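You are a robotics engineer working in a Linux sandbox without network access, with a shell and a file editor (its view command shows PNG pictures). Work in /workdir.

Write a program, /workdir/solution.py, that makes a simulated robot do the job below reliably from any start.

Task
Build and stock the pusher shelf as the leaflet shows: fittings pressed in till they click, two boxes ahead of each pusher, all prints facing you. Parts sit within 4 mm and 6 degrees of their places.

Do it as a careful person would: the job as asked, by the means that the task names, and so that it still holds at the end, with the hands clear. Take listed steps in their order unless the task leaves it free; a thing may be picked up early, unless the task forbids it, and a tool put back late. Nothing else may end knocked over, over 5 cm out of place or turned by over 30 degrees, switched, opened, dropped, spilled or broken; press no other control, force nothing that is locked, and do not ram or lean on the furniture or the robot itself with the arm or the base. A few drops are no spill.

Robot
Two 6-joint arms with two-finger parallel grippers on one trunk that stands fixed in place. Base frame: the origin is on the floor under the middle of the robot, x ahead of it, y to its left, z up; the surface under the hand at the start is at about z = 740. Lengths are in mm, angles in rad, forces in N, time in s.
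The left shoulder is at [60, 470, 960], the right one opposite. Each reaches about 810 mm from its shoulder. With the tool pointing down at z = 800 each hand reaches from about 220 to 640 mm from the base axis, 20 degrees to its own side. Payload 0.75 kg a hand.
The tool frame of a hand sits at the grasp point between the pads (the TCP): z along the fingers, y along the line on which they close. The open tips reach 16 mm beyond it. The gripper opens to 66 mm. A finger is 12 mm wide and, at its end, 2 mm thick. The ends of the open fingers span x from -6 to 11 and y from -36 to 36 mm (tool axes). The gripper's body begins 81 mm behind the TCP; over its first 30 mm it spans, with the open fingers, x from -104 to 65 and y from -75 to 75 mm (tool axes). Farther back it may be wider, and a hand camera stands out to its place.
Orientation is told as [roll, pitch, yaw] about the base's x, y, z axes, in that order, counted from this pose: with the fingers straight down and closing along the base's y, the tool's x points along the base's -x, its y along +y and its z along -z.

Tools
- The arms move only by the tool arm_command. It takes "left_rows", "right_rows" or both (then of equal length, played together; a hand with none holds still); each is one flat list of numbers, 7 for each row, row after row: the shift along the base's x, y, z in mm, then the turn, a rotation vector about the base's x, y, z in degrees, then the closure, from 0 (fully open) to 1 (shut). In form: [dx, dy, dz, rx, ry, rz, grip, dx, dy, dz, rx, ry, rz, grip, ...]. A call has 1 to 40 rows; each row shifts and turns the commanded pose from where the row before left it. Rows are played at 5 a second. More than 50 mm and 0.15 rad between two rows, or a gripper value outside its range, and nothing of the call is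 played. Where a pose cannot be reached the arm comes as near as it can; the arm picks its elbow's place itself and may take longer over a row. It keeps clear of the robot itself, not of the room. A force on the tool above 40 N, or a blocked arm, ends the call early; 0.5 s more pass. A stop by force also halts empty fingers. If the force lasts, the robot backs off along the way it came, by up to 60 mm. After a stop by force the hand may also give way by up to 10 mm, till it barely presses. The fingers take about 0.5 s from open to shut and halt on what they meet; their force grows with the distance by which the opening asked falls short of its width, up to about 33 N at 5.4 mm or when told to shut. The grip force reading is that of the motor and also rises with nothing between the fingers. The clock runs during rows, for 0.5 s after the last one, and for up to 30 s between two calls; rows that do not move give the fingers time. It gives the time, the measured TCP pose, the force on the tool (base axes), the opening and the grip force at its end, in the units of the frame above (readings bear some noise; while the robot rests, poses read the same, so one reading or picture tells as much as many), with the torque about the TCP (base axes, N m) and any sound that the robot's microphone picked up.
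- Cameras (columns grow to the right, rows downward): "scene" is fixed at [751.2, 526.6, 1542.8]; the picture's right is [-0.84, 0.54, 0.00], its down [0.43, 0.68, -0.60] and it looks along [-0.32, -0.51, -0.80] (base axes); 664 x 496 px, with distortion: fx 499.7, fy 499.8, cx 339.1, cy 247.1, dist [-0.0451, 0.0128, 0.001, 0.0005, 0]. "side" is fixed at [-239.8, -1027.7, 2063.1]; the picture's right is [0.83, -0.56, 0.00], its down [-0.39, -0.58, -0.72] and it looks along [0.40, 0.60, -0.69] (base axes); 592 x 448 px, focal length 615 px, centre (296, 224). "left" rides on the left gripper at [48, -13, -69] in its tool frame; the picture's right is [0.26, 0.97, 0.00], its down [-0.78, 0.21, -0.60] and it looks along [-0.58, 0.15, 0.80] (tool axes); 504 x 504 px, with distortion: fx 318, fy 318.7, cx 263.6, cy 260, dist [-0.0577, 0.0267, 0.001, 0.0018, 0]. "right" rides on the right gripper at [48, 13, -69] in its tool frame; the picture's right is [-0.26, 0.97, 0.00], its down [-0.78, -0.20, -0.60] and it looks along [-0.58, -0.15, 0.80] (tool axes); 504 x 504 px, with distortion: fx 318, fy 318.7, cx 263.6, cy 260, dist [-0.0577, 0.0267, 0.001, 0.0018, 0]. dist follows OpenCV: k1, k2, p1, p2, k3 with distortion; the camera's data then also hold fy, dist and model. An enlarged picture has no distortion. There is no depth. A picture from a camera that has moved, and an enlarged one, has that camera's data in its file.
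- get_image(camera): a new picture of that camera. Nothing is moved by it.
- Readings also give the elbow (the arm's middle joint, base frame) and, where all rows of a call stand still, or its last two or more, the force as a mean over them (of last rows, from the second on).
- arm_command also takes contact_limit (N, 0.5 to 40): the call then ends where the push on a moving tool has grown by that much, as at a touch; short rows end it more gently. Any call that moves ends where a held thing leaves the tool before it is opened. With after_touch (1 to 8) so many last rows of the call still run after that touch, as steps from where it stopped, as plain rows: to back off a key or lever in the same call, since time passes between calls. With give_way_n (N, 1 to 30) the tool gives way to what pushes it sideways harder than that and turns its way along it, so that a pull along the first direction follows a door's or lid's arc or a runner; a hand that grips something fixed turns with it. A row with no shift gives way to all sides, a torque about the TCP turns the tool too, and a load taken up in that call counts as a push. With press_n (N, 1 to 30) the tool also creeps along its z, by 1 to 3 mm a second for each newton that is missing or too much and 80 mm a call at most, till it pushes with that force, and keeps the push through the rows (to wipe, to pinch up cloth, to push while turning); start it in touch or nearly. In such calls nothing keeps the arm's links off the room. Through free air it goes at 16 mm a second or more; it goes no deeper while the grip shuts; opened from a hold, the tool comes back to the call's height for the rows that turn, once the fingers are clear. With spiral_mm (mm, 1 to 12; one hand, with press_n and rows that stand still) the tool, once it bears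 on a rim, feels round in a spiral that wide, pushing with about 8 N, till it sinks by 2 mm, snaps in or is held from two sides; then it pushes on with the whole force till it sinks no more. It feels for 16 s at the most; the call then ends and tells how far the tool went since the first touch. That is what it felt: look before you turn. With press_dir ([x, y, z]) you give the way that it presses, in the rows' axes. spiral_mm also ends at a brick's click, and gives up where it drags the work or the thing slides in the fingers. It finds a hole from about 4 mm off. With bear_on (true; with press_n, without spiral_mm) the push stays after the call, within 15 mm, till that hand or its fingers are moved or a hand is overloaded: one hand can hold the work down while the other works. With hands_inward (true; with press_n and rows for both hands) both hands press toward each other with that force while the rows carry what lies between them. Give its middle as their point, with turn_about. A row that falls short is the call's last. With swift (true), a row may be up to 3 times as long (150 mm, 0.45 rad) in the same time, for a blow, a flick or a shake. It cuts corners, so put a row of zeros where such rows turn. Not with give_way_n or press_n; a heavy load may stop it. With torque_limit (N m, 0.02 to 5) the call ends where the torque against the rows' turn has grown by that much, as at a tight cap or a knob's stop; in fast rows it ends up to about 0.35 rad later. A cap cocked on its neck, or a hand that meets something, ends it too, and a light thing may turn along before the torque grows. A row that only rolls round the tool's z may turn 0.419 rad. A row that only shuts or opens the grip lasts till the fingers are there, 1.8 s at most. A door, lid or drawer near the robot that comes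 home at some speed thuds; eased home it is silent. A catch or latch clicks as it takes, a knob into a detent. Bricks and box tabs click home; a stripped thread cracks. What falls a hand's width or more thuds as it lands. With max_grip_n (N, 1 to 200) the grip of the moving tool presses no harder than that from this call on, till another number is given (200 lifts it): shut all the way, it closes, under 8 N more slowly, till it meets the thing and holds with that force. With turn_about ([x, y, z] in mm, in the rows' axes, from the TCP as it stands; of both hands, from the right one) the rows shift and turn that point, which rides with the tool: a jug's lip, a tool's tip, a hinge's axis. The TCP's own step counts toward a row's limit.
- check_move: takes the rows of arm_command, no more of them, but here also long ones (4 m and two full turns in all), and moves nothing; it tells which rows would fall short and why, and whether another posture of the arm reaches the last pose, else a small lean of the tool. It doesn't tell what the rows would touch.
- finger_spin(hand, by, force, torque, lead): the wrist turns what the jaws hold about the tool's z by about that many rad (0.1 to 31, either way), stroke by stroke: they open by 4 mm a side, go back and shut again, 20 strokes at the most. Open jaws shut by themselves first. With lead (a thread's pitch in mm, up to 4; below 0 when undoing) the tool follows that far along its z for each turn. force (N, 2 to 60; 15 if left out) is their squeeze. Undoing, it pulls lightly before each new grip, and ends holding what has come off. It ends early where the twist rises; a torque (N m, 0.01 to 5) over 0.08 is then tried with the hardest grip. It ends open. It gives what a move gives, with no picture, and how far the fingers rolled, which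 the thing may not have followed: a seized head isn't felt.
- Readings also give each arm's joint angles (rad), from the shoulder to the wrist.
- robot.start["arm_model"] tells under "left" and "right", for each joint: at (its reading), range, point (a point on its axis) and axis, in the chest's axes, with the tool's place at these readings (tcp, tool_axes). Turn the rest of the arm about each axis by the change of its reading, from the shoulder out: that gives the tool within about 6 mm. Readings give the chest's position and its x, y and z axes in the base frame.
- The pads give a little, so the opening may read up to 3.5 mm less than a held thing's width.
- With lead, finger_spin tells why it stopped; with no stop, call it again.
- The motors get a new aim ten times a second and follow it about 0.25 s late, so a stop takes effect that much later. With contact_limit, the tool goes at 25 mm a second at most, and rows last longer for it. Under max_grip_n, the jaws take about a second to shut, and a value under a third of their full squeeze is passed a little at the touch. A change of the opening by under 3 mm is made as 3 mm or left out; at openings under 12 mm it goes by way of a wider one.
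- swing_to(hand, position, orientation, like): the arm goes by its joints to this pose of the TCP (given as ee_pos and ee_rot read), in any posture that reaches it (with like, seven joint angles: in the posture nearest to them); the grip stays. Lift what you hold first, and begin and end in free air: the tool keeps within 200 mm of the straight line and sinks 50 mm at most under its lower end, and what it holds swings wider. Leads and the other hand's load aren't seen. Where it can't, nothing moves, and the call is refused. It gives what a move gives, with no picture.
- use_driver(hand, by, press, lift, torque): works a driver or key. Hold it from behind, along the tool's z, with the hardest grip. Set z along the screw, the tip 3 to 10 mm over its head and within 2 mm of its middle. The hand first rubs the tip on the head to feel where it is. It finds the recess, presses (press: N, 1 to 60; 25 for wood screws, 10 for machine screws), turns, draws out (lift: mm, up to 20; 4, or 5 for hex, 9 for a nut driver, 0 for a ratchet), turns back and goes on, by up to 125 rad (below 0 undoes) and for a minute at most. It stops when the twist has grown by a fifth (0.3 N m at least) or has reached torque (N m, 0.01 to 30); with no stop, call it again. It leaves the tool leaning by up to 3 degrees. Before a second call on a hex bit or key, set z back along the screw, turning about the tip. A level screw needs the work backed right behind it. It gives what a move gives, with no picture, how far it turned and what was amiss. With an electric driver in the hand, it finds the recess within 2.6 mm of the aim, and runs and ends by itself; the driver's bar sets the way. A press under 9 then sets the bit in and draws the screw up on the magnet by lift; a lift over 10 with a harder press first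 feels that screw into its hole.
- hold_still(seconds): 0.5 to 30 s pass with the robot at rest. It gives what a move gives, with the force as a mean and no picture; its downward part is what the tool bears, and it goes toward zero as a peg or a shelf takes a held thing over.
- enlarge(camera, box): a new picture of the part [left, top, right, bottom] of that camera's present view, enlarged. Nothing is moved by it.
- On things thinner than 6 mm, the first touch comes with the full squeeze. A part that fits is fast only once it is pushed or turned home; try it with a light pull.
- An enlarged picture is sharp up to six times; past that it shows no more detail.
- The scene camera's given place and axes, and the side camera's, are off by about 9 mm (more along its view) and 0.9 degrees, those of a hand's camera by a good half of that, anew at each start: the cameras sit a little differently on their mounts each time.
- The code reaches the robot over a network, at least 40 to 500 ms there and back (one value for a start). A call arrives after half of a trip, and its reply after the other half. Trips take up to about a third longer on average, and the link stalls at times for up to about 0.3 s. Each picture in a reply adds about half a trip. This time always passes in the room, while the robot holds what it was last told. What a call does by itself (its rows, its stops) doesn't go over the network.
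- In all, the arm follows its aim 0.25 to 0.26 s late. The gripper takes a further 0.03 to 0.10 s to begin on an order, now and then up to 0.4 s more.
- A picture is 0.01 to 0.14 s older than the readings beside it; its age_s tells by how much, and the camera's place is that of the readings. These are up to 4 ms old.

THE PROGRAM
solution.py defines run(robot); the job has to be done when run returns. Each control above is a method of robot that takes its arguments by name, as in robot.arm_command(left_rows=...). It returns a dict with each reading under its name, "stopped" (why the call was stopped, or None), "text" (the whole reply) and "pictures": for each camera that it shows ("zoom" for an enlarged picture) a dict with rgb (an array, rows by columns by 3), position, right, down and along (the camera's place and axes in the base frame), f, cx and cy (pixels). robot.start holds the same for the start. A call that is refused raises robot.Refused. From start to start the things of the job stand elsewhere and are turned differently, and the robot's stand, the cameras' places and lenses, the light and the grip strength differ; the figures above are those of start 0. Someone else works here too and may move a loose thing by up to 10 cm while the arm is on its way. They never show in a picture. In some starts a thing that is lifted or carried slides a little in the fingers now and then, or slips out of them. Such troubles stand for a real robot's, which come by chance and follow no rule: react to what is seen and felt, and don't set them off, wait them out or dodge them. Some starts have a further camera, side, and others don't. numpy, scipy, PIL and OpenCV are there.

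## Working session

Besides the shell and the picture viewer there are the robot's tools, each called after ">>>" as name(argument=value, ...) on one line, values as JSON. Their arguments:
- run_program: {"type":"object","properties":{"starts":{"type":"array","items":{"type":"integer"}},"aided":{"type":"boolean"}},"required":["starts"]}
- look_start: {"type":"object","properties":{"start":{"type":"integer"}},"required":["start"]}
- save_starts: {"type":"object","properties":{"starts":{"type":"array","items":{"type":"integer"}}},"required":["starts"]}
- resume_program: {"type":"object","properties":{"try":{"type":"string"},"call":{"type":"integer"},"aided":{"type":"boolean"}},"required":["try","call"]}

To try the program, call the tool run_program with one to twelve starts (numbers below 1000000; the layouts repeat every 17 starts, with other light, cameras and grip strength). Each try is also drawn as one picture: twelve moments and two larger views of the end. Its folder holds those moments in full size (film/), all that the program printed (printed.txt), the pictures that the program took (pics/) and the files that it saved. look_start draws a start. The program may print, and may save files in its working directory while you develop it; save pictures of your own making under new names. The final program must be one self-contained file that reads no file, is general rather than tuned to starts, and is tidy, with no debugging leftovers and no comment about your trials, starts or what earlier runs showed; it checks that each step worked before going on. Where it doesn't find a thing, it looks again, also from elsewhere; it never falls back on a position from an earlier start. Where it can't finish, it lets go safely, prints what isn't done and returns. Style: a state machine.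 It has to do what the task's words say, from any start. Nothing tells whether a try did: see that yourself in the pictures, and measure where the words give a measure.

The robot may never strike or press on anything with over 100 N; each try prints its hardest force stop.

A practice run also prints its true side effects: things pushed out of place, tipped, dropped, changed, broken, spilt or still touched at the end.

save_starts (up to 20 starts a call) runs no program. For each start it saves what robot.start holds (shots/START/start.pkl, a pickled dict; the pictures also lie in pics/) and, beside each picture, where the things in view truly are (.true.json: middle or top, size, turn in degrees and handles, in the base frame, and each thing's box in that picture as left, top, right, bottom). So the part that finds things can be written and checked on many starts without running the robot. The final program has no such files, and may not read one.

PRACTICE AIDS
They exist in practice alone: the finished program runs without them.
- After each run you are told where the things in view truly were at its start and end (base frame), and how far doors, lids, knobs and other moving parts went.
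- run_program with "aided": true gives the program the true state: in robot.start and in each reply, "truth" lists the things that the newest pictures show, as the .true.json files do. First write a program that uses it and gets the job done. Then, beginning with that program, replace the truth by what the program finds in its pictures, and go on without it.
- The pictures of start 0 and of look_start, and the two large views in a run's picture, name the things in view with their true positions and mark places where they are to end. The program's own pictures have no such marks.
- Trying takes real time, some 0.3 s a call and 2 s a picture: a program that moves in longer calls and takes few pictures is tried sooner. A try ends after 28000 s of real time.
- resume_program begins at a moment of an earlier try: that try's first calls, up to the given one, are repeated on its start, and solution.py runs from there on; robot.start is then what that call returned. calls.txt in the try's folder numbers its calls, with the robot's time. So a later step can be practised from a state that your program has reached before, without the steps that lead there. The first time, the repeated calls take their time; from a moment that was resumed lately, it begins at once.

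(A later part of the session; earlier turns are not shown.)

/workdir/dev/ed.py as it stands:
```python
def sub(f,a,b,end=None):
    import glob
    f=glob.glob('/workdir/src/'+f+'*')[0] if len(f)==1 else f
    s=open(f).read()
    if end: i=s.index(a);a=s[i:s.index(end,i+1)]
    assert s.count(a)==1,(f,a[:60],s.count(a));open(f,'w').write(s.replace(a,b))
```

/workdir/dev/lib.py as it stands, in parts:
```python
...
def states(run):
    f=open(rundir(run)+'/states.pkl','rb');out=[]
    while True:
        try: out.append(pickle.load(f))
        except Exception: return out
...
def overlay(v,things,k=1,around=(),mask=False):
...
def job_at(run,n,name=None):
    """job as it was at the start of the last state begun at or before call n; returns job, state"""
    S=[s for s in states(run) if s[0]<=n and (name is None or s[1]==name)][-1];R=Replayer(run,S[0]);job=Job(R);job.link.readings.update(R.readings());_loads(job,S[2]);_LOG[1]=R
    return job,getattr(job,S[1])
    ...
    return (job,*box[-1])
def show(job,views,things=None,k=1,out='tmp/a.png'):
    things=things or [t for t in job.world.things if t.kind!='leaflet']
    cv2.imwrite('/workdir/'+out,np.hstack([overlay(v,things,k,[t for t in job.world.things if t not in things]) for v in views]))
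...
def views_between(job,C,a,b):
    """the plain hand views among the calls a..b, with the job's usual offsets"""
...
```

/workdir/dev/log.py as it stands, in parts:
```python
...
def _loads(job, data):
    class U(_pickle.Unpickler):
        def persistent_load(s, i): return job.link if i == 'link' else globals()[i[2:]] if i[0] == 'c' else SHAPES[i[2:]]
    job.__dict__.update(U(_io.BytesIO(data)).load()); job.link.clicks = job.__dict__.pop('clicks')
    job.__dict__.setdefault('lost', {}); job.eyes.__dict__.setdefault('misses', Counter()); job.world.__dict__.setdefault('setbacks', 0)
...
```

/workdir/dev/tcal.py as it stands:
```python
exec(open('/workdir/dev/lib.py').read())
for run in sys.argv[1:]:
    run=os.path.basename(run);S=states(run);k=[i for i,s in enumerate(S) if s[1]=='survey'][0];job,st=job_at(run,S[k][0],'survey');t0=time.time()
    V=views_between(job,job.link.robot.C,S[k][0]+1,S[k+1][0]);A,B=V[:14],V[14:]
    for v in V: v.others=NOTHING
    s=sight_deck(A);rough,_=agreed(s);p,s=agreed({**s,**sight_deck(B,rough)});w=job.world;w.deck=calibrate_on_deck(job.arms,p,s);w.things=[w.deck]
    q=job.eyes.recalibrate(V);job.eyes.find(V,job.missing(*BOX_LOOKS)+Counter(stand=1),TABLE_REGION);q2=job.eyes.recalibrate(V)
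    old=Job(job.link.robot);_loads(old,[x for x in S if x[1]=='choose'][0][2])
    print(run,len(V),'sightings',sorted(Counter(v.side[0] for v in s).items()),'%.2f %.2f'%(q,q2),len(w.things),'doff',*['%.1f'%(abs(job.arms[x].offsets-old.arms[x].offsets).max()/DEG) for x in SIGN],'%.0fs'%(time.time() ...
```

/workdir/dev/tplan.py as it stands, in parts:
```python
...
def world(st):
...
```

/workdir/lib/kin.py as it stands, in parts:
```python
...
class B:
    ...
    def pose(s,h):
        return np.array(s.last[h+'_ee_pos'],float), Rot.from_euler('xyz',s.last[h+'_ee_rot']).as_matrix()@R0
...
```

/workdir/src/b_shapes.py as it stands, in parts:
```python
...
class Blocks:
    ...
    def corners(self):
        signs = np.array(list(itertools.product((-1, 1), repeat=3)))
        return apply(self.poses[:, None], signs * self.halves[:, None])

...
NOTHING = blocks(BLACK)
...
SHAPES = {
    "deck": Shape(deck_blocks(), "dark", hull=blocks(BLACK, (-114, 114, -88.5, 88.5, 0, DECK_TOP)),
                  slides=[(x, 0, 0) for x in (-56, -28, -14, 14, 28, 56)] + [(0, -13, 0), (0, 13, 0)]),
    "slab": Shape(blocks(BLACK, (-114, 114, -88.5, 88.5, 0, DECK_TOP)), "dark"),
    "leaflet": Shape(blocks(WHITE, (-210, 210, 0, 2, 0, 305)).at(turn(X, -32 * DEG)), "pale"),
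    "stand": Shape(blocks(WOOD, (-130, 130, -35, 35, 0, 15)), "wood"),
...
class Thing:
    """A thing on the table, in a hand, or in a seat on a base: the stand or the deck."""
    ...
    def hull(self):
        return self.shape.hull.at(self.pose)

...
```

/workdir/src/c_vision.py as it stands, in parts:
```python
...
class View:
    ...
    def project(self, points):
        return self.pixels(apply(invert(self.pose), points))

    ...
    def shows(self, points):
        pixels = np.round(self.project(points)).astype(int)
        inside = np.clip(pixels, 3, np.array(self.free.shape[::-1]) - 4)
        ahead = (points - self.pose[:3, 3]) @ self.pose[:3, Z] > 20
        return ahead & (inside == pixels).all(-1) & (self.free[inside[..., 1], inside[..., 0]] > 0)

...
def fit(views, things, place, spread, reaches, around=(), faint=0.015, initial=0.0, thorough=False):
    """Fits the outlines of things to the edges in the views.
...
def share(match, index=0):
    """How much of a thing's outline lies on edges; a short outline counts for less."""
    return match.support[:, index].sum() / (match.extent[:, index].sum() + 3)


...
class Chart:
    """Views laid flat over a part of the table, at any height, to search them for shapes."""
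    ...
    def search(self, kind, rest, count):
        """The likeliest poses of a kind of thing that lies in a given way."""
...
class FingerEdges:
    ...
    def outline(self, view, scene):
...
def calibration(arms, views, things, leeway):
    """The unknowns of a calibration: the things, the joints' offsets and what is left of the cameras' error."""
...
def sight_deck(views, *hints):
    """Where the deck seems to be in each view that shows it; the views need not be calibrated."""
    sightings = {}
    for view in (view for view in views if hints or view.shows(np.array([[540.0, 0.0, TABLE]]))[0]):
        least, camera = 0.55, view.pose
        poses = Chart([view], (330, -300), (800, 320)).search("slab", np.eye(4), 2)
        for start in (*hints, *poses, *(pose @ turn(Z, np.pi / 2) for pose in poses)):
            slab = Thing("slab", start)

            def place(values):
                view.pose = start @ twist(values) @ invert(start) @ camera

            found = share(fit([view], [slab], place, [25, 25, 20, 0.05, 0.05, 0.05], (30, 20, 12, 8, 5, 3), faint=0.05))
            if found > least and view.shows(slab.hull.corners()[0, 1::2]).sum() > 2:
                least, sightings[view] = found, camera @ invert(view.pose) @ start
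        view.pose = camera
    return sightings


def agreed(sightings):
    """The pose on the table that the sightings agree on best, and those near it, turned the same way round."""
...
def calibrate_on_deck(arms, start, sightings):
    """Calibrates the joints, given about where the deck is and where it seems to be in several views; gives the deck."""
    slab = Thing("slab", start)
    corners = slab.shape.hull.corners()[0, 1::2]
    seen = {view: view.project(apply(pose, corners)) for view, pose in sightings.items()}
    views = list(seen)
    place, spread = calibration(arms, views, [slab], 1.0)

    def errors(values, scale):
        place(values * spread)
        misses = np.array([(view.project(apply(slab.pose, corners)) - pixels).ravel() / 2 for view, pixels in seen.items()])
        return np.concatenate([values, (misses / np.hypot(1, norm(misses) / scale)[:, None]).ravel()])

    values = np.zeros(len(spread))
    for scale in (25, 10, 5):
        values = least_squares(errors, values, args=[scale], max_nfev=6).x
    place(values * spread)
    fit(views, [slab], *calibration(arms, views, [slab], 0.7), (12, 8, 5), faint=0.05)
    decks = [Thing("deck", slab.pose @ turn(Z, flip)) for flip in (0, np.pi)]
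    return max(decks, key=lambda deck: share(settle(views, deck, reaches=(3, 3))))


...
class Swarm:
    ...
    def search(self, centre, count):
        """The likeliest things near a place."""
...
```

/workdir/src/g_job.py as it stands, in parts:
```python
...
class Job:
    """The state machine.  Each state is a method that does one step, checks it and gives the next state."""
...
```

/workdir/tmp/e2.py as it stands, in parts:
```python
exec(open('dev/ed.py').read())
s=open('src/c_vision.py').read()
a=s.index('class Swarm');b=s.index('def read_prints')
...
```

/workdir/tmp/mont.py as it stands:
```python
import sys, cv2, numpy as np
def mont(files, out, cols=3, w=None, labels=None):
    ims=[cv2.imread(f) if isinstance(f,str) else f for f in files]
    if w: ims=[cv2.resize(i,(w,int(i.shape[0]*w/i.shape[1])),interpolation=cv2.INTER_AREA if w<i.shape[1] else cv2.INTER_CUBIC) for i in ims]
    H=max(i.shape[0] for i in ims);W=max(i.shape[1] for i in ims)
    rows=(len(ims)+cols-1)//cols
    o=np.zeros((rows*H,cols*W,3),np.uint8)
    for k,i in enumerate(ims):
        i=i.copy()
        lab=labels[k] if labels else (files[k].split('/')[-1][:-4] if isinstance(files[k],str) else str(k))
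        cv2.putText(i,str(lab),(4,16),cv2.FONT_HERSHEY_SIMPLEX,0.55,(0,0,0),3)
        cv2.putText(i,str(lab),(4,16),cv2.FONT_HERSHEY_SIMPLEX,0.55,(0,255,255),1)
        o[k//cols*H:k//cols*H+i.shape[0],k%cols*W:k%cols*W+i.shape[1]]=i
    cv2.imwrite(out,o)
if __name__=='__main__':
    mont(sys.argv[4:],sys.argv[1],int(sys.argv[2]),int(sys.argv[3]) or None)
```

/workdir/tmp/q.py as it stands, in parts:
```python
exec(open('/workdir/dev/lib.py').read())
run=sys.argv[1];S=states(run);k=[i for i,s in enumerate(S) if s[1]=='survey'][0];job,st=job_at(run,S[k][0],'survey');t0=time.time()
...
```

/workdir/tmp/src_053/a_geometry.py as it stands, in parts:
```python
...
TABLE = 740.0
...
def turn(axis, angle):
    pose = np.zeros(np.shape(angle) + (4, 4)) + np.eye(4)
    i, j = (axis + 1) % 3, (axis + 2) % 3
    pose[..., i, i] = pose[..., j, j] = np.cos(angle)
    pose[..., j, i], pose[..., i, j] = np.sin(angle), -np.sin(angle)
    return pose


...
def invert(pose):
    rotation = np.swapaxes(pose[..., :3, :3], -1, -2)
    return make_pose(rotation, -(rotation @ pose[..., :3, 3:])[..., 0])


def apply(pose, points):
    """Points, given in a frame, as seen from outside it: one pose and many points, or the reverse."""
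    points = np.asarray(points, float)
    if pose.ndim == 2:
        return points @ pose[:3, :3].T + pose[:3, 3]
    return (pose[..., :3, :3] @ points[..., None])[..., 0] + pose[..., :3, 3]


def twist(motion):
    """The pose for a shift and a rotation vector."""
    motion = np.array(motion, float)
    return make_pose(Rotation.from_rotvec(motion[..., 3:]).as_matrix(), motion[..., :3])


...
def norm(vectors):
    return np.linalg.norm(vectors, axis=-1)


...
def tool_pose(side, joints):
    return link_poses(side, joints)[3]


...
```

```bash
cd /workdir && cat src/b_shapes.py | sed -n 95,319p
```

```text
def fingers(opening):
    """Both fingers in the tool frame."""
    finger = FINGER.at(shift(y=max(opening, 0) / 2))
    return finger + finger.at(np.diag([1.0, -1.0, 1.0, 1.0]))


def arm_blocks(side, joints, opening):
    upper, fore, _, tool = link_poses(side, joints)
    return (fingers(opening) + HAND).at(tool) + LIMBS[0].at(upper) + LIMBS[1].at(fore)


# ------------------------------------------------------------------------------------------------ things

TRACK_X, DIVIDER_X = (-70.2, -14.1, 42.0), (-98.2, -42.1, 14.0, 70.0)
DECK_TOP, POCKET_FLOOR, POCKET_Y = 16.0, 11.0, 8.1


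def deck_blocks():
    edges = sorted([x + side * 15.65 for x in TRACK_X for side in (-1, 1)]
                   + [x + side * 7.55 for x in DIVIDER_X for side in (-1, 1)] + [-114, 114])
    ribs = [(left, right, -62.8, 79, 11, 16) for left, right in zip(edges[::2], edges[1::2])]
    return blocks(BLACK, *ribs, (-114, 114, -88.5, 88.5, 0, 5), (-114, 114, -66.9, 88.5, 5, 11),
                  (-114, 114, 79, 88.5, 11, 16), (-114, 114, -66.9, -62.8, 11, 16),
                  (-105, 77, -78.8, -71.5, 5, 16), (-114, 114, -88.5, -82.6, 5, 16), (-114, -105, -82.6, -66.9, 5, 16),
                  (77, 90.5, -82.6, -66.9, 5, 16), (105.5, 114, -82.6, -66.9, 5, 16),
                  (90.5, 105.5, -82.6, -79.8, 5, 16), (90.5, 105.5, -69.2, -66.9, 5, 16))


class Shape:
    """What a kind of thing looks like, what room it takes and how it can lie on the table."""

    def __init__(self, parts, hue, tips=(), hull=None, slides=None):
        self.parts, self.hue, self.hull = parts, hue, hull or parts
        self.rests = [self.grounded(tip) for tip in (np.eye(4), *tips)]
        axes, signs = np.eye(3), np.array(list(itertools.product((-1, 1), repeat=2)))
        self.length = axes[parts.halves[0].argmax()]
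        self.slides = np.array([(0, 0, 0), *(slides or (-13 * self.length, 13 * self.length))])
        across = np.array([a * axes[(k + 1) % 3] + b * axes[(k + 2) % 3] for k in range(3) for a, b in signs])
        along = np.repeat(axes, 4, 0)
        self.ends = [apply(parts.poses[:, None], (across + side * along) * parts.halves[:, None]).reshape(-1, 3)
                     for side in (-1, 1)]

    def grounded(self, tip):
        """The shape tipped, with its middle over the origin and its lowest point on the table."""
        corners = self.hull.at(tip).corners().reshape(-1, 3)
        middle = (corners.min(0) + corners.max(0)) / 2 * (not np.allclose(tip, np.eye(4)))
        return shift(-middle[X], -middle[Y], -corners[:, Z].min()) @ tip

    def pieces(self, length):
        """The edges of the blocks, cut into pieces of about this length."""
        start, end = self.ends
        counts = np.round(norm(end - start) / length + 0.1).astype(int)
        edge = np.repeat(np.arange(len(counts)), counts)
        index = np.arange(len(edge)) - (np.cumsum(counts) - counts)[edge]
        step = (end - start)[edge] / counts[edge, None]
        return start[edge] + index[:, None] * step, start[edge] + (index[:, None] + 1) * step


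def tipped(axis, *angles):
    return [turn(axis, angle * DEG) for angle in angles]


STRIP = blocks(WHITE, (-90, 90, -1.5, 1.5, 0, 36))
BOX, BOX_ROUNDING = (-24, 24, -14, 14, 0, 82), 0.4
SHAPES = {
    "deck": Shape(deck_blocks(), "dark", hull=blocks(BLACK, (-114, 114, -88.5, 88.5, 0, DECK_TOP)),
                  slides=[(x, 0, 0) for x in (-56, -28, -14, 14, 28, 56)] + [(0, -13, 0), (0, 13, 0)]),
    "slab": Shape(blocks(BLACK, (-114, 114, -88.5, 88.5, 0, DECK_TOP)), "dark"),
    "leaflet": Shape(blocks(WHITE, (-210, 210, 0, 2, 0, 305)).at(turn(X, -32 * DEG)), "pale"),
    "stand": Shape(blocks(WOOD, (-130, 130, -35, 35, 0, 15)), "wood"),
    "track": Shape(blocks(GREY, (-15, 15, -70, 70, 0, 9), (-15, 15, 62, 70, 9, 21))
                   + blocks(WHITE, (-13, 13, -67, -63.5, 9, 61.5), (-13, 13, -63.5, -43.5, 9, 13.5),
                            (-6, 6, -58, -48, 13.5, 26))
                   + blocks(CREAM, (-4, 4, -43.5, 62, 9, 9.4)), "pale", tipped(Y, 90, -90)),
    "divider": Shape(blocks(WHITE, (-7, 7, -70, 70, 0, 5)) + blocks(CLEAR, (-1.2, 1.2, -70, 70, 5, 44)), "pale",
                     tipped(Y, 98.4, -98.4)),
    "fence": Shape(blocks(CLEAR, (-90, 90, -2, 2, 0, 55)), "pale", tipped(X, 90)),
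    "strip": Shape(STRIP + join([blocks(look, (x - 26.2, x + 26.2, -1.52, -1.48, 22.7, 34))
                                 for x, look in zip((-56.1, 0, 56.1), BOX_LOOKS.values())]), "pale", tipped(X, 90, -90), hull=STRIP),
    "flag": Shape(blocks(GREY, (-7, 7, -5, 5, 0, 26)) + blocks(YELLOW, (-19.5, 19.5, -1, 1, 26, 86)), "yellow",
                  tipped(X, 93.5, -93.5)),
    **{hue: Shape(blocks(look, BOX).grown(-BOX_ROUNDING), hue, tipped(X, 90, -90) + tipped(Y, 90, -90), hull=blocks(look, BOX))
       for hue, look in BOX_LOOKS.items()},
}


class Thing:
    """A thing on the table, in a hand, or in a seat on a base: the stand or the deck."""

    def __init__(self, kind, pose):
        self.kind, self.shape, self.pose = kind, SHAPES[kind], pose
        self.base = self.seat = None
        self.moves = 0

    def put_on(self, base, seat):
        """From now on the thing goes along with the deck or the stand."""
        self.base, self.seat, self.pose = base, seat, base.pose @ seat

    @property
    def parts(self):
        return self.shape.parts.at(self.pose)

    @property
    def hull(self):
        return self.shape.hull.at(self.pose)

    @property
    def middle(self):
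        return self.hull.corners().mean((0, 1))

    @property
    def is_propped(self):
        """Whether it lies loose on or against another thing, and not flat on the table."""
        heights, *flat = (np.sort(self.shape.hull.at(pose).corners()[..., Z]) for pose in (shift(z=-TABLE) @ self.pose, *self.shape.rests))
        return not self.base and bool(abs(flat - heights).max((1, 2)).min() > 4)

    def outline(self, view, scene):
        """The pieces of its edges that the view shows, and the step in colour to expect across each."""
        eye = view.pose[:3, 3]
        distance = norm(self.middle - eye)
        start, end = self.shape.pieces(np.clip(12 * distance / view.focal[0], 3, 14))
        first, last = apply(self.pose, start) - eye, apply(self.pose, end) - eye
        middle = (first + last) / 2
        shown = view.shows(first + eye) & view.shows(last + eye) & (norm(np.cross(unit(first), unit(last))) * view.focal[0] > 2)
        if not shown.any():
            return start[shown], end[shown], start[shown]
        aside, middle = 0.35 * unit(np.cross(last, first))[shown], middle[shown]
        offsets = scene.poses[:, :3, 3] - eye
        in_the_way = norm(np.cross(offsets[:, None], unit(middle))).min(1) < norm(scene.halves) + 1
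        depths, colours = scene[in_the_way].trace(eye, unit(np.concatenate([middle - aside, middle + aside])))
        depths, colours = depths.reshape(2, -1), colours.reshape(2, -1, 3)
        step = (colours[1] - colours[0]) / colours.mean((0, 2))[:, None]
        seen = (depths.min(0) > norm(middle) - 2.5) & ((norm(step) > 0.005) | (abs(depths[1] - depths[0]) > 3))
        return start[shown][seen], end[shown][seen], step[seen]


# -------------------------------------------------------------------------------------------------- grips

Grip = namedtuple("Grip", "pose width opening merit")
DOWN = (0, 0, -1)


def pinches(across, width, tips, toward=DOWN, play=16, merit=0.0, flush=False):
    """Grips that close along an axis of a thing, with the fingertips at these places, at several leans.

    In a flush grip it is the lower corner of the tips that keeps its depth as the tool leans.
    """
    poses, merits = [], []
    for (*tip, worth), lean, flip in itertools.product(tips, np.arange(-45, 46, 7.5) * DEG, (1, -1)):
        closing = flip * np.eye(3)[across]
        place = np.array(tip) - flush * 4.8 * abs(np.sin(lean)) * np.array(toward)
        poses.append(make_pose(np.column_stack([np.cross(closing, toward), closing, toward]), place)
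                     @ turn(Y, lean) @ shift(*-TIP))
        merits.append(merit + worth - flush * 4 * abs(lean))
    return Grip(np.array(poses), width, min(width + play, FULL_OPENING), np.array(merits))


def from_both_faces(across, width, face, depth, tips, **options):
    """Flush grips for a thing that lies on either of two opposite faces."""
    return [pinches(across, width, [np.array(tip) + side * depth * np.eye(4)[face] for tip in tips],
                    tuple(side * np.eye(3)[face]), flush=True, **options) for side in (1, -1)]


def along_x(z, *places):
    return [(x, 0, z, -abs(x) / 14) for x in places]


def along_y(z, *places):
    return [(0, y, z, -abs(y) / 14) for y in places]


GRIPS = {
    "deck": [pinches(across, width, [(x, y, 11.8, -np.hypot(x, y) / 12) for x in xs for y in ys], play=11, flush=True)
             for across, width, xs, ys in ((X, 41, TRACK_X, (-40, -20, 0, 25, 50)), (X, 36.5, [95.8], (-20, 5, 30)),
                                           (X, 8.2, [-109.9], (-20, 5, 30)), (Y, 25.7, TRACK_X, [-75.6]), (Y, 9.5, TRACK_X, [83.8]))],
    "track": [pinches(X, 30, along_y(5.2, -15, 0, 15, 30), flush=True), pinches(Y, 3.5, [(0, -65.2, 47, 0)], merit=-8),
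              *from_both_faces(Y, 3.5, X, 0, [(0, -65.2, 40, -8)]), *from_both_faces(Z, 9, X, 0, along_y(4.5, -15, 10, 35), merit=-8),
              pinches(X, 30, along_y(7, -20, 0, 20), toward=(0, 0, 1), flush=True)],
    "divider": [pinches(X, 2.4, along_y(30, -50, -25, -12, 0, 12, 25, 50)),
                *from_both_faces(Z, 44, X, 7.5, along_y(22, -50, -35, 0, 35, 50))],
    "fence": [pinches(Y, 4, along_x(41, -80, -56, 0, 56, 80)),
              *from_both_faces(Z, 55, Y, 2.5, along_x(27.5, -65, -40, 0, 40, 65))],
    "strip": [pinches(Y, 3, along_x(27, -75, -50, -25, 0, 25, 50, 75), play=13),
              *from_both_faces(Z, 36, Y, 2, along_x(18, -65, -40, 0, 40, 65))],
    "flag": [pinches(Y, 10, [(0, 0, 15, 0)], flush=True), pinches(Y, 2, [(0, 0, 70, 0)], merit=-4),
             *from_both_faces(X, 14, Y, 3, [(0, 0, 8, 0)]), *from_both_faces(Y, 2, X, -4, [(0, 0, 45, -4), (0, 0, 70, -4)])],
    **dict.fromkeys(BOX_LOOKS, [pinches(Y, 28, [(0, 0, 65, 0)], flush=True), pinches(X, 48, [(0, 0, 60, 0)], merit=-2),
                                *from_both_faces(X, 48, Y, 2, [(0, 0, z, -2) for z in (18, 41, 64)]),
                                *from_both_faces(Y, 28, X, -4, [(0, 0, z, -2) for z in (18, 41, 64)])]),
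}


# -------------------------------------------------------------------------------------------- the leaflet

Step = namedtuple("Step", "stage name kind seat")
LANES = ("left", "middle", "right")
STEPS = [
    *(Step(1, f"{lane} track", "track", shift(x, POCKET_Y, POCKET_FLOOR)) for lane, x in zip(LANES, TRACK_X)),
    *(Step(2, f"divider {n}", "divider", shift(x, POCKET_Y, POCKET_FLOOR)) for n, x in enumerate(DIVIDER_X, 1)),
    Step(3, "fence", "fence", shift(-14, -69.2, 5)),
    *(Step(4 + 2 * lane + row, f"{('first', 'second')[row]} {hue} box", hue, shift(TRACK_X[lane], -53.2, 20.2))
      for lane, hue in enumerate(BOX_LOOKS) for row in (0, 1)),
    Step(10, "price strip", "strip", shift(-14, -80.7, 5.5)),
    Step(11, "flag", "flag", shift(98, -74.5, 6.5)),
]
IN_STAND = {"fence": shift(-30, 20, 4), "strip": shift(-30, -20, 6), "flag": shift(112, 0, 4)}
REVERSIBLE, CLICKING = ("divider",), ("track", "divider", "fence", "flag")


def way_in(step):
    """The part's poses on the deck, from where it waits to where it is let go.

    The strip leans forward, so that the rear finger clears the fence and the boxes.  The fence comes down a
    little short of its slot, as a hand that meets a rim skids away from its shoulder.
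    """
    if step.kind in BOX_LOOKS:
        second = step.name.startswith("second")
        return np.array([shift(step.seat[X, 3], y, z) for y, z in
                         ((-92 if second else -84, 66), (-48, 66), (-49, 39 if second else 21))])
    rim = DECK_TOP - step.seat[Z, 3]
    if step.kind == "strip":
        return np.array([shift(0, y, z) @ step.seat @ turn(X, 14 * DEG) for y, z in ((-2, 60), (-2, rim + 3), (0, 0))])
    short = 1.2 * (step.kind == "fence")
    return np.array([shift(short, -short, z) @ step.seat for z in ({"track": 24, "flag": 30}.get(step.kind, 52), rim + 3, 0)])
```

```bash
cd /workdir && export OMP_NUM_THREADS=1 OPENBLAS_NUM_THREADS=1 && cat > tmp/q2.py <<'E'
exec(open('/workdir/dev/lib.py').read())
run=sys.argv[1];S=states(run);k=[i for i,s in enumerate(S) if s[1]=='survey'][0];job,st=job_at(run,S[k][0],'survey');t0=time.time()
V=views_between(job,job.link.robot.C,S[k][0]+1,S[k+1][0]);A,B=V[:14],V[14:]
for v in V: v.others=NOTHING
s=sight_deck(A);rough,_=agreed(s);p,s=agreed({**s,**sight_deck(B,rough)});w=job.world
ims=[overlay(v,[Thing('slab',P)]) for v,P in s.items() if V.index(v)>=14]
ims+=[ims[0]*0]*(8-len(ims))
cv2.imwrite('tmp/a.png',np.vstack([np.hstack(ims[:4]),np.hstack(ims[4:8])]))
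E
python3 tmp/q2.py 050_start81
```

```text
(no output)
```

View /workdir/tmp/a.png

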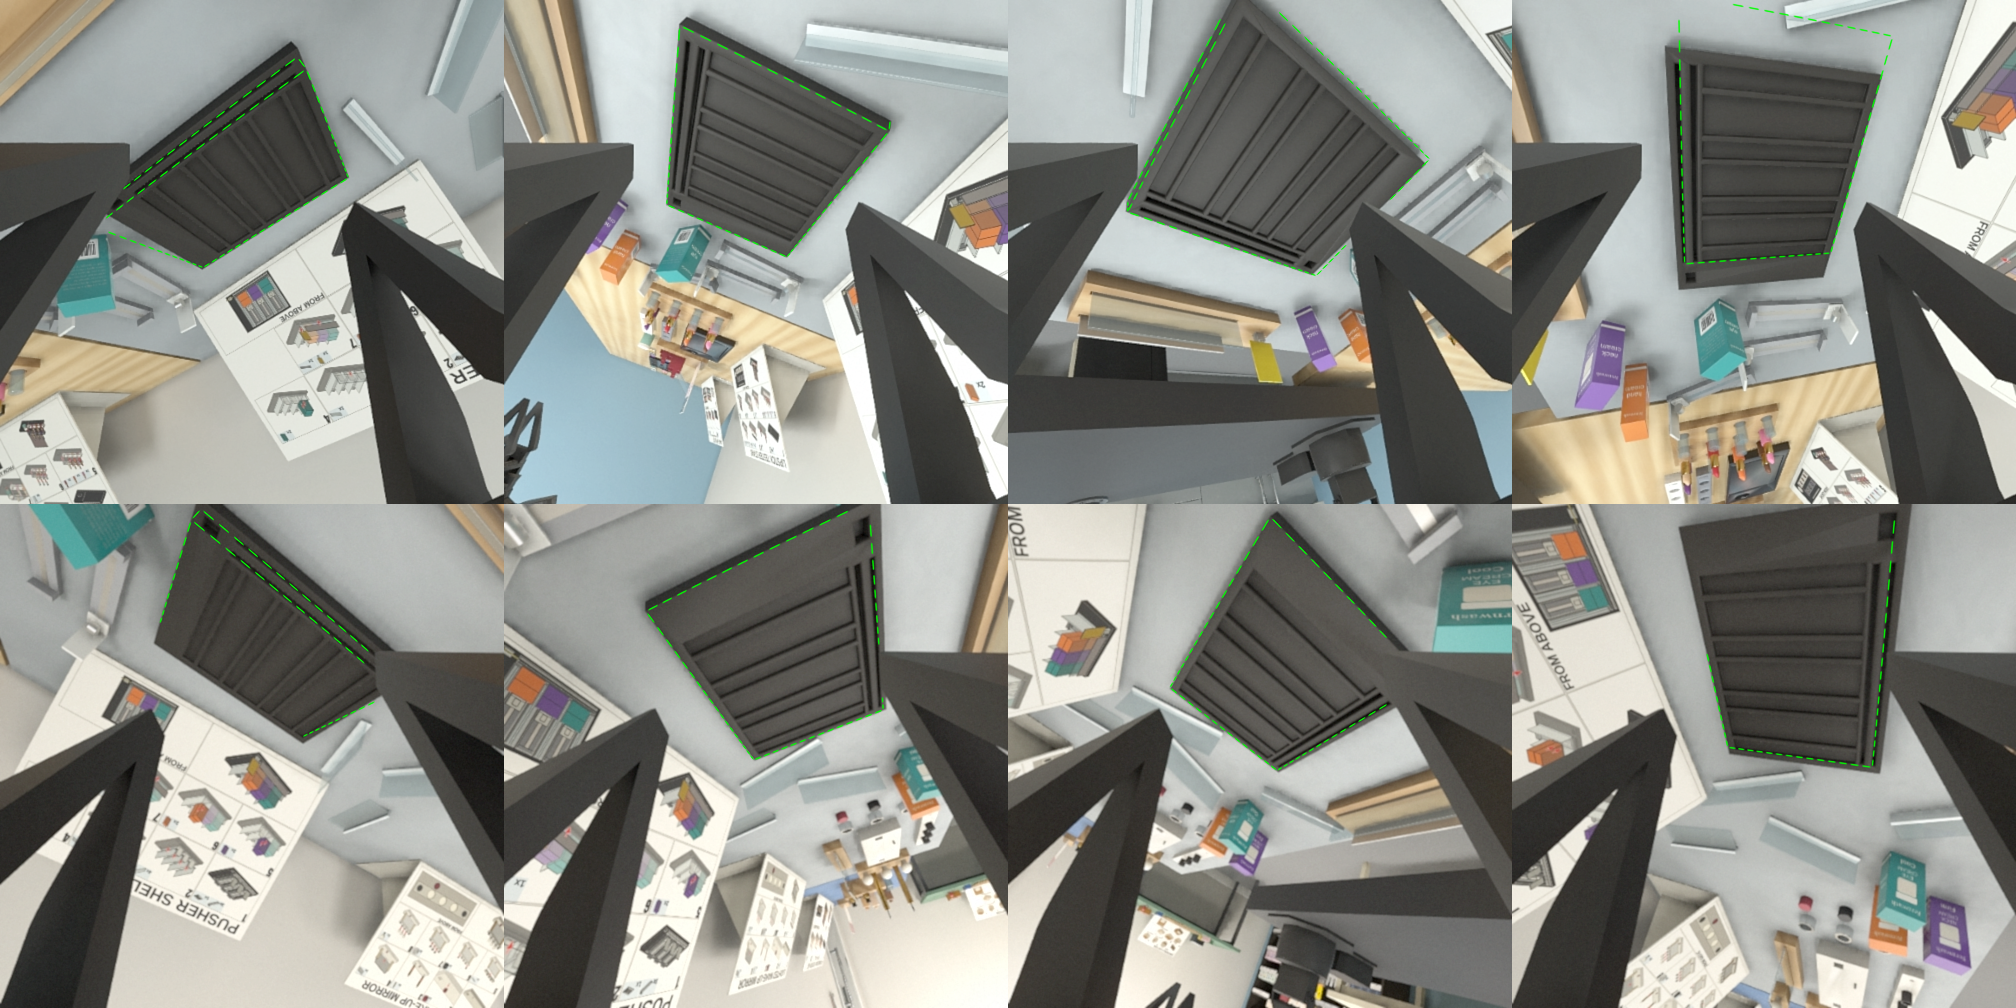

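```bash
cd /workdir && export OMP_NUM_THREADS=1 OPENBLAS_NUM_THREADS=1 && cat > tmp/q3.py <<'E'
exec(open('/workdir/dev/lib.py').read())
def sight2(views,hints,mode):
    sightings = {}
    for view in (view for view in views if hints or view.shows(np.array([[540.0, 0.0, TABLE]]))[0]):
        least, camera = 0.55, view.pose
        poses = view.cache if hasattr(view,'cache') else Chart([view], (330, -300), (800, 320)).search("slab", np.eye(4), 2)
        view.cache=poses
        plain=copy.copy(view)
        if 'f' in mode: plain.image=np.maximum(view.image,np.uint8(0.45*np.percentile(view.image,70)))
        for start in (*hints, *poses, *(pose @ turn(Z, np.pi / 2) for pose in poses)):
            slab = Thing("slab", start)
            def place(values):
                plain.pose = start @ twist(values) @ invert(start) @ camera
            found = share(fit([plain], [slab], place, [25, 25, 20, 0.05, 0.05, 0.05], (30, 20, 12, 8, 5, 3), faint=0.05,thorough='t' in mode))
            if found > least and plain.shows(slab.hull.corners()[0, 1::2]).sum() > 2:
                least, sightings[view] = found, camera @ invert(plain.pose) @ start
    return sightings
tot={}
for run in sys.argv[1:]:
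    run=os.path.basename(run);S=states(run);k=[i for i,s in enumerate(S) if s[1]=='survey'][-1];job,st=job_at(run,S[k][0],'survey')
    V=views_between(job,job.link.robot.C,S[k][0]+1,S[k+1][0]);A,B=V[:14],V[14:]
    for v in V: v.others=NOTHING
    old=Job(job.link.robot);_loads(old,[x for x in S if x[1]=='choose'][0][2]);D=old.world.deck;out=[]
    for mode in ('','f','t','ft'):
        t0=time.time()
        s=sight2(A,(),mode);rough,_=agreed(s);p,s=agreed({**s,**sight2(B,(rough,),mode)});E=[]
        for v,P in s.items():
            a=old.arms[v.side];true=v.pose@invert(tool_pose(v.side,v.joints+a.offsets)@a.mount)@D.pose;c=SHAPES['slab'].hull.corners()[0,1::2]
            E.append(min((norm(v.project(apply(true@turn(Z,f),c))-v.project(apply(P,c))) for f in (0,np.pi)),key=sum).max())
        E=np.array(E);r=np.array([(E<5).sum(),((E>=5)&(E<12)).sum(),(E>=12).sum()]);tot[mode]=tot.get(mode,0)+r
        out.append('%s %s %.0fs'%(mode,r,time.time()-t0))
    print(run,*out,sep=' | ',flush=True)
print(tot)
E
(python3 tmp/q3.py runs/050* > tmp/o1.txt 2>&1 &  python3 tmp/q3.py runs/053* > tmp/o2.txt 2>&1; wait); cat tmp/o1.txt tmp/o2.txt
```

```text
050_start66 |  [5 6 3] 7s | f [11  1  0] 1s | t [6 5 3] 2s | ft [12  0  0] 2s
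050_start67 |  [5 2 5] 6s | f [6 1 0] 1s | t [5 3 5] 2s | ft [8 1 0] 2s
050_start68 |  [10  1  3] 6s | f [11  2  1] 1s | t [11  1  2] 2s | ft [14  0  1] 2s
050_start69 |  [6 3 4] 6s | f [8 0 1] 1s | t [10  2  3] 2s | ft [10  0  1] 2s
050_start70 |  [7 4 1] 6s | f [7 3 0] 1s | t [8 5 0] 2s | ft [9 1 0] 2s
050_start71 |  [9 0 4] 6s | f [9 0 0] 1s | t [8 0 6] 2s | ft [11  0  1] 2s
050_start73 |  [7 6 2] 6s | f [9 2 0] 1s | t [5 6 3] 2s | ft [11  0  0] 2s
050_start74 |  [5 4 4] 5s | f [7 1 0] 1s | t [5 4 4] 2s | ft [5 1 0] 2s
050_start76 |  [8 1 3] 6s | f [10  0  1] 1s | t [5 5 3] 2s | ft [12  0  0] 2s
050_start77 |  [8 4 2] 5s | f [11  0  0] 1s | t [7 4 3] 1s | ft [11  1  0] 1s
050_start78 |  [7 4 4] 5s | f [8 0 0] 1s | t [6 3 5] 2s | ft [9 0 0] 2s
050_start81 |  [2 4 7] 6s | f [9 3 1] 1s | t [5 6 4] 2s | ft [9 2 1] 2s
{'': array([79, 39, 42]), 'f': array([106,  13,   4]), 't': array([81, 44, 41]), 'ft': array([121,   6,   4])}
053_start100 |  [5 4 5] 7s | f [9 0 1] 1s | t [7 3 4] 2s | ft [10  0  0] 2s
053_start101 |  [7 4 5] 6s | f [11  0  0] 1s | t [5 3 6] 2s | ft [10  0  0] 2s
053_start102 |  [8 4 1] 6s | f [12  2  0] 1s | t [10  2  3] 2s | ft [13  1  0] 2s
053_start103 |  [6 4 4] 6s | f [9 0 0] 1s | t [9 3 3] 2s | ft [11  0  1] 2s
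053_start104 |  [6 3 2] 6s | f [11  2  0] 1s | t [8 3 1] 2s | ft [11  0  0] 2s
053_start105 |  [8 2 4] 6s | f [10  0  0] 1s | t [7 3 4] 2s | ft [10  0  0] 2s
053_start106 |  [2 4 6] 6s | f [6 0 1] 1s | t [6 7 2] 2s | ft [7 0 1] 2s
053_start95 |  [7 3 4] 5s | f [11  0  0] 1s | t [7 2 7] 2s | ft [10  0  0] 2s
053_start96 |  [6 2 4] 6s | f [8 2 0] 1s | t [6 2 3] 2s | ft [8 1 0] 2s
053_start97 |  [9 3 3] 5s | f [10  3  0] 1s | t [9 3 4] 1s | ft [10  2  0] 1s
053_start98 |  [2 4 6] 5s | f [9 1 0] 1s | t [5 3 5] 1s | ft [9 1 0] 2s
053_start99 |  [4 1 7] 5s | f [8 0 0] 1s | t [5 1 6] 1s | ft [8 0 0] 2s
{'': array([70, 38, 51]), 'f': array([114,  10,   2]), 't': array([84, 35, 48]), 'ft': array([117,   5,   2])}
```

```bash
cd /workdir && export OMP_NUM_THREADS=1 OPENBLAS_NUM_THREADS=1 && cat > tmp/e.py <<'E'
exec(open('dev/ed.py').read())
sub('c','''    """Where the deck seems to be in each view that shows it; the views need not be calibrated."""
''','''    """Where the deck seems to be in each view that shows it; the views need not be calibrated.

    All that is dark is made equally dark, so that no groove is taken for the deck's outline.
    """
''')
sub('c','''        least, camera = 0.55, view.pose
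''','''        least, plain = 0.55, copy.copy(view)
        plain.image = np.maximum(view.image, np.uint8(0.45 * np.percentile(view.image, 70)))
''')
sub('c','''                view.pose = start @ twist(values) @ invert(start) @ camera
''','''                plain.pose = start @ twist(values) @ invert(start) @ view.pose

            match = fit([plain], [slab], place, [25, 25, 20, 0.05, 0.05, 0.05], (30, 20, 12, 8, 5, 3), faint=0.05, thorough=True)
            if share(match) > least and plain.shows(slab.hull.corners()[0, 1::2]).sum() > 2:
                least, sightings[view] = share(match), view.pose @ invert(plain.pose) @ start
''',end='    return sightings')
sub('c','''    fit(views, [slab], *calibration(arms, views, [slab], 0.7), (12, 8, 5), faint=0.05)
''','')
E
cat dev/ed.py; python3 tmp/e.py; sed -n '/^def sight_deck/,/^def best_views/p' src/c_vision.py; (python3 dev/tcal.py runs/050* > tmp/o1.txt 2>&1 &  python3 dev/tcal.py runs/053* > tmp/o2.txt 2>&1; wait); cat tmp/o1.txt tmp/o2.txt
```

```text
def sub(f,a,b,end=None):
    import glob
    f=glob.glob('/workdir/src/'+f+'*')[0] if len(f)==1 else f
    s=open(f).read()
    if end: i=s.index(a);a=s[i:s.index(end,i+1)]
    assert s.count(a)==1,(f,a[:60],s.count(a));open(f,'w').write(s.replace(a,b))
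def sight_deck(views, *hints):
    """Where the deck seems to be in each view that shows it; the views need not be calibrated.

    All that is dark is made equally dark, so that no groove is taken for the deck's outline.
    """
    sightings = {}
    for view in (view for view in views if hints or view.shows(np.array([[540.0, 0.0, TABLE]]))[0]):
        least, plain = 0.55, copy.copy(view)
        plain.image = np.maximum(view.image, np.uint8(0.45 * np.percentile(view.image, 70)))
        poses = Chart([view], (330, -300), (800, 320)).search("slab", np.eye(4), 2)
        for start in (*hints, *poses, *(pose @ turn(Z, np.pi / 2) for pose in poses)):
            slab = Thing("slab", start)

            def place(values):
                plain.pose = start @ twist(values) @ invert(start) @ view.pose

            match = fit([plain], [slab], place, [25, 25, 20, 0.05, 0.05, 0.05], (30, 20, 12, 8, 5, 3), faint=0.05, thorough=True)
            if share(match) > least and plain.shows(slab.hull.corners()[0, 1::2]).sum() > 2:
                least, sightings[view] = share(match), view.pose @ invert(plain.pose) @ start
    return sightings


def agreed(sightings):
    """The pose on the table that the sightings agree on best, and those near it, turned the same way round."""
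    poses = np.array(list(sightings.values()))
    askew = yaw_of(poses)[:, None] - yaw_of(poses)
    apart = norm(poses[:, None, :2, 3] - poses[:, :2, 3]) + 150 * abs(np.sin(askew))
    middle = apart.sum(1).argmin()
    near = {view: pose @ turn(Z, np.pi * (np.cos(angle) < 0))
            for view, pose, angle, off in zip(sightings, poses, askew[middle], apart[middle]) if off < 130}
    return on_table(*poses[middle, :2, 3], yaw_of(poses[middle])), near


def calibrate_on_deck(arms, start, sightings):
    """Calibrates the joints, given about where the deck is and where it seems to be in several views; gives the deck."""
    slab = Thing("slab", start)
    corners = slab.shape.hull.corners()[0, 1::2]
    seen = {view: view.project(apply(pose, corners)) for view, pose in sightings.items()}
    views = list(seen)
    place, spread = calibration(arms, views, [slab], 1.0)

    def errors(values, scale):
        place(values * spread)
        misses = np.array([(view.project(apply(slab.pose, corners)) - pixels).ravel() / 2 for view, pixels in seen.items()])
        return np.concatenate([values, (misses / np.hypot(1, norm(misses) / scale)[:, None]).ravel()])

    values = np.zeros(len(spread))
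    for scale in (25, 10, 5):
        values = least_squares(errors, values, args=[scale], max_nfev=6).x
    place(values * spread)
    decks = [Thing("deck", slab.pose @ turn(Z, flip)) for flip in (0, np.pi)]
    return max(decks, key=lambda deck: share(settle(views, deck, reaches=(3, 3))))


def best_views(views, thing, count=4):
050_start66 22 sightings [('l', 5), ('r', 7)] 0.77 0.77 8 doff 0.1 0.0 17s
050_start67 22 sightings [('l', 8), ('r', 5)] 0.79 0.78 8 doff 0.3 0.4 17s
050_start68 22 sightings [('l', 7), ('r', 8)] 0.79 0.79 8 doff 0.0 0.1 18s
050_start69 22 sightings [('l', 8), ('r', 3)] 0.78 0.77 8 doff 0.0 0.2 18s
050_start70 22 sightings [('l', 5), ('r', 5)] 0.65 0.64 8 doff 0.0 0.1 17s
050_start71 22 sightings [('l', 6), ('r', 6)] 0.75 0.74 8 doff 0.1 0.0 19s
050_start73 22 sightings [('l', 6), ('r', 5)] 0.77 0.77 8 doff 0.1 0.1 19s
050_start74 22 sightings [('l', 7), ('r', 3)] 0.76 0.76 8 doff 0.1 0.1 19s
050_start76 22 sightings [('l', 7), ('r', 5)] 0.77 0.76 8 doff 0.0 0.0 19s
050_start77 22 sightings [('l', 6), ('r', 6)] 0.75 0.75 8 doff 0.1 0.0 19s
050_start78 22 sightings [('l', 5), ('r', 4)] 0.75 0.75 8 doff 0.0 0.0 18s
050_start81 22 sightings [('l', 6), ('r', 6)] 0.78 0.79 8 doff 0.0 0.2 18s
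053_start100 22 sightings [('l', 5), ('r', 5)] 0.73 0.73 8 doff 0.1 0.0 16s
053_start101 22 sightings [('l', 7), ('r', 3)] 0.73 0.73 8 doff 0.0 0.1 16s
053_start102 22 sightings [('l', 6), ('r', 8)] 0.77 0.77 8 doff 0.0 0.1 18s
053_start103 22 sightings [('l', 8), ('r', 2)] 0.73 0.73 8 doff 0.4 0.2 18s
053_start104 22 sightings [('l', 7), ('r', 4)] 0.75 0.75 8 doff 0.0 0.0 18s
053_start105 22 sightings [('l', 6), ('r', 4)] 0.77 0.76 8 doff 0.0 0.0 18s
053_start106 22 sightings [('l', 2), ('r', 6)] 0.77 0.76 8 doff 0.1 0.1 18s
053_start95 22 sightings [('l', 6), ('r', 4)] 0.78 0.78 8 doff 0.0 0.0 19s
053_start96 22 sightings [('l', 6), ('r', 3)] 0.77 0.77 8 doff 0.0 0.1 19s
053_start97 22 sightings [('l', 7), ('r', 5)] 0.65 0.65 8 doff 0.4 0.2 18s
053_start98 22 sightings [('l', 5), ('r', 5)] 0.80 0.80 8 doff 0.0 0.3 18s
053_start99 22 sightings [('l', 7), ('r', 1)] 0.75 0.75 8 doff 0.1 0.0 17s
```

```bash
cd /workdir && export OMP_NUM_THREADS=1 OPENBLAS_NUM_THREADS=1 && sed -i "s/least, camera = 0.55, view.pose/least, camera = float(mode[2:]), view.pose/; s/for mode in ('','f','t','ft')/for mode in ('ft.55','ft.5','ft.45','ft.4')/" tmp/q3.py && (python3 tmp/q3.py runs/050* > tmp/o1.txt 2>&1 &  python3 tmp/q3.py runs/053* > tmp/o2.txt 2>&1; wait); tail -qn1 tmp/o1.txt tmp/o2.txt; ls runs | tail -50 | tr '\n' ' '
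```

```text
{'ft.55': array([121,   6,   4]), 'ft.5': array([134,  12,   4]), 'ft.45': array([143,  11,   6]), 'ft.4': array([145,  13,   9])}
{'ft.55': array([117,   5,   2]), 'ft.5': array([132,  10,   4]), 'ft.45': array([142,  15,   4]), 'ft.4': array([147,  17,   7])}
047_start38 047_start39 047_start41 047_start42 047_start45 047_start46 047_start48 048_start51 048_start52 048_start54 048_start55 048_start56 048_start58 048_start59 048_start62 048_start63 048_start65 049_start63 050_start66 050_start67 050_start68 050_start69 050_start70 050_start71 050_start73 050_start74 050_start76 050_start77 050_start78 050_start81 052_start85 052_start86 052_start87 052_start88 052_start89 052_start90 052_start91 052_start92 053_start100 053_start101 053_start102 053_start103 053_start104 053_start105 053_start106 053_start95 053_start96 053_start97 053_start98 053_start99 
```

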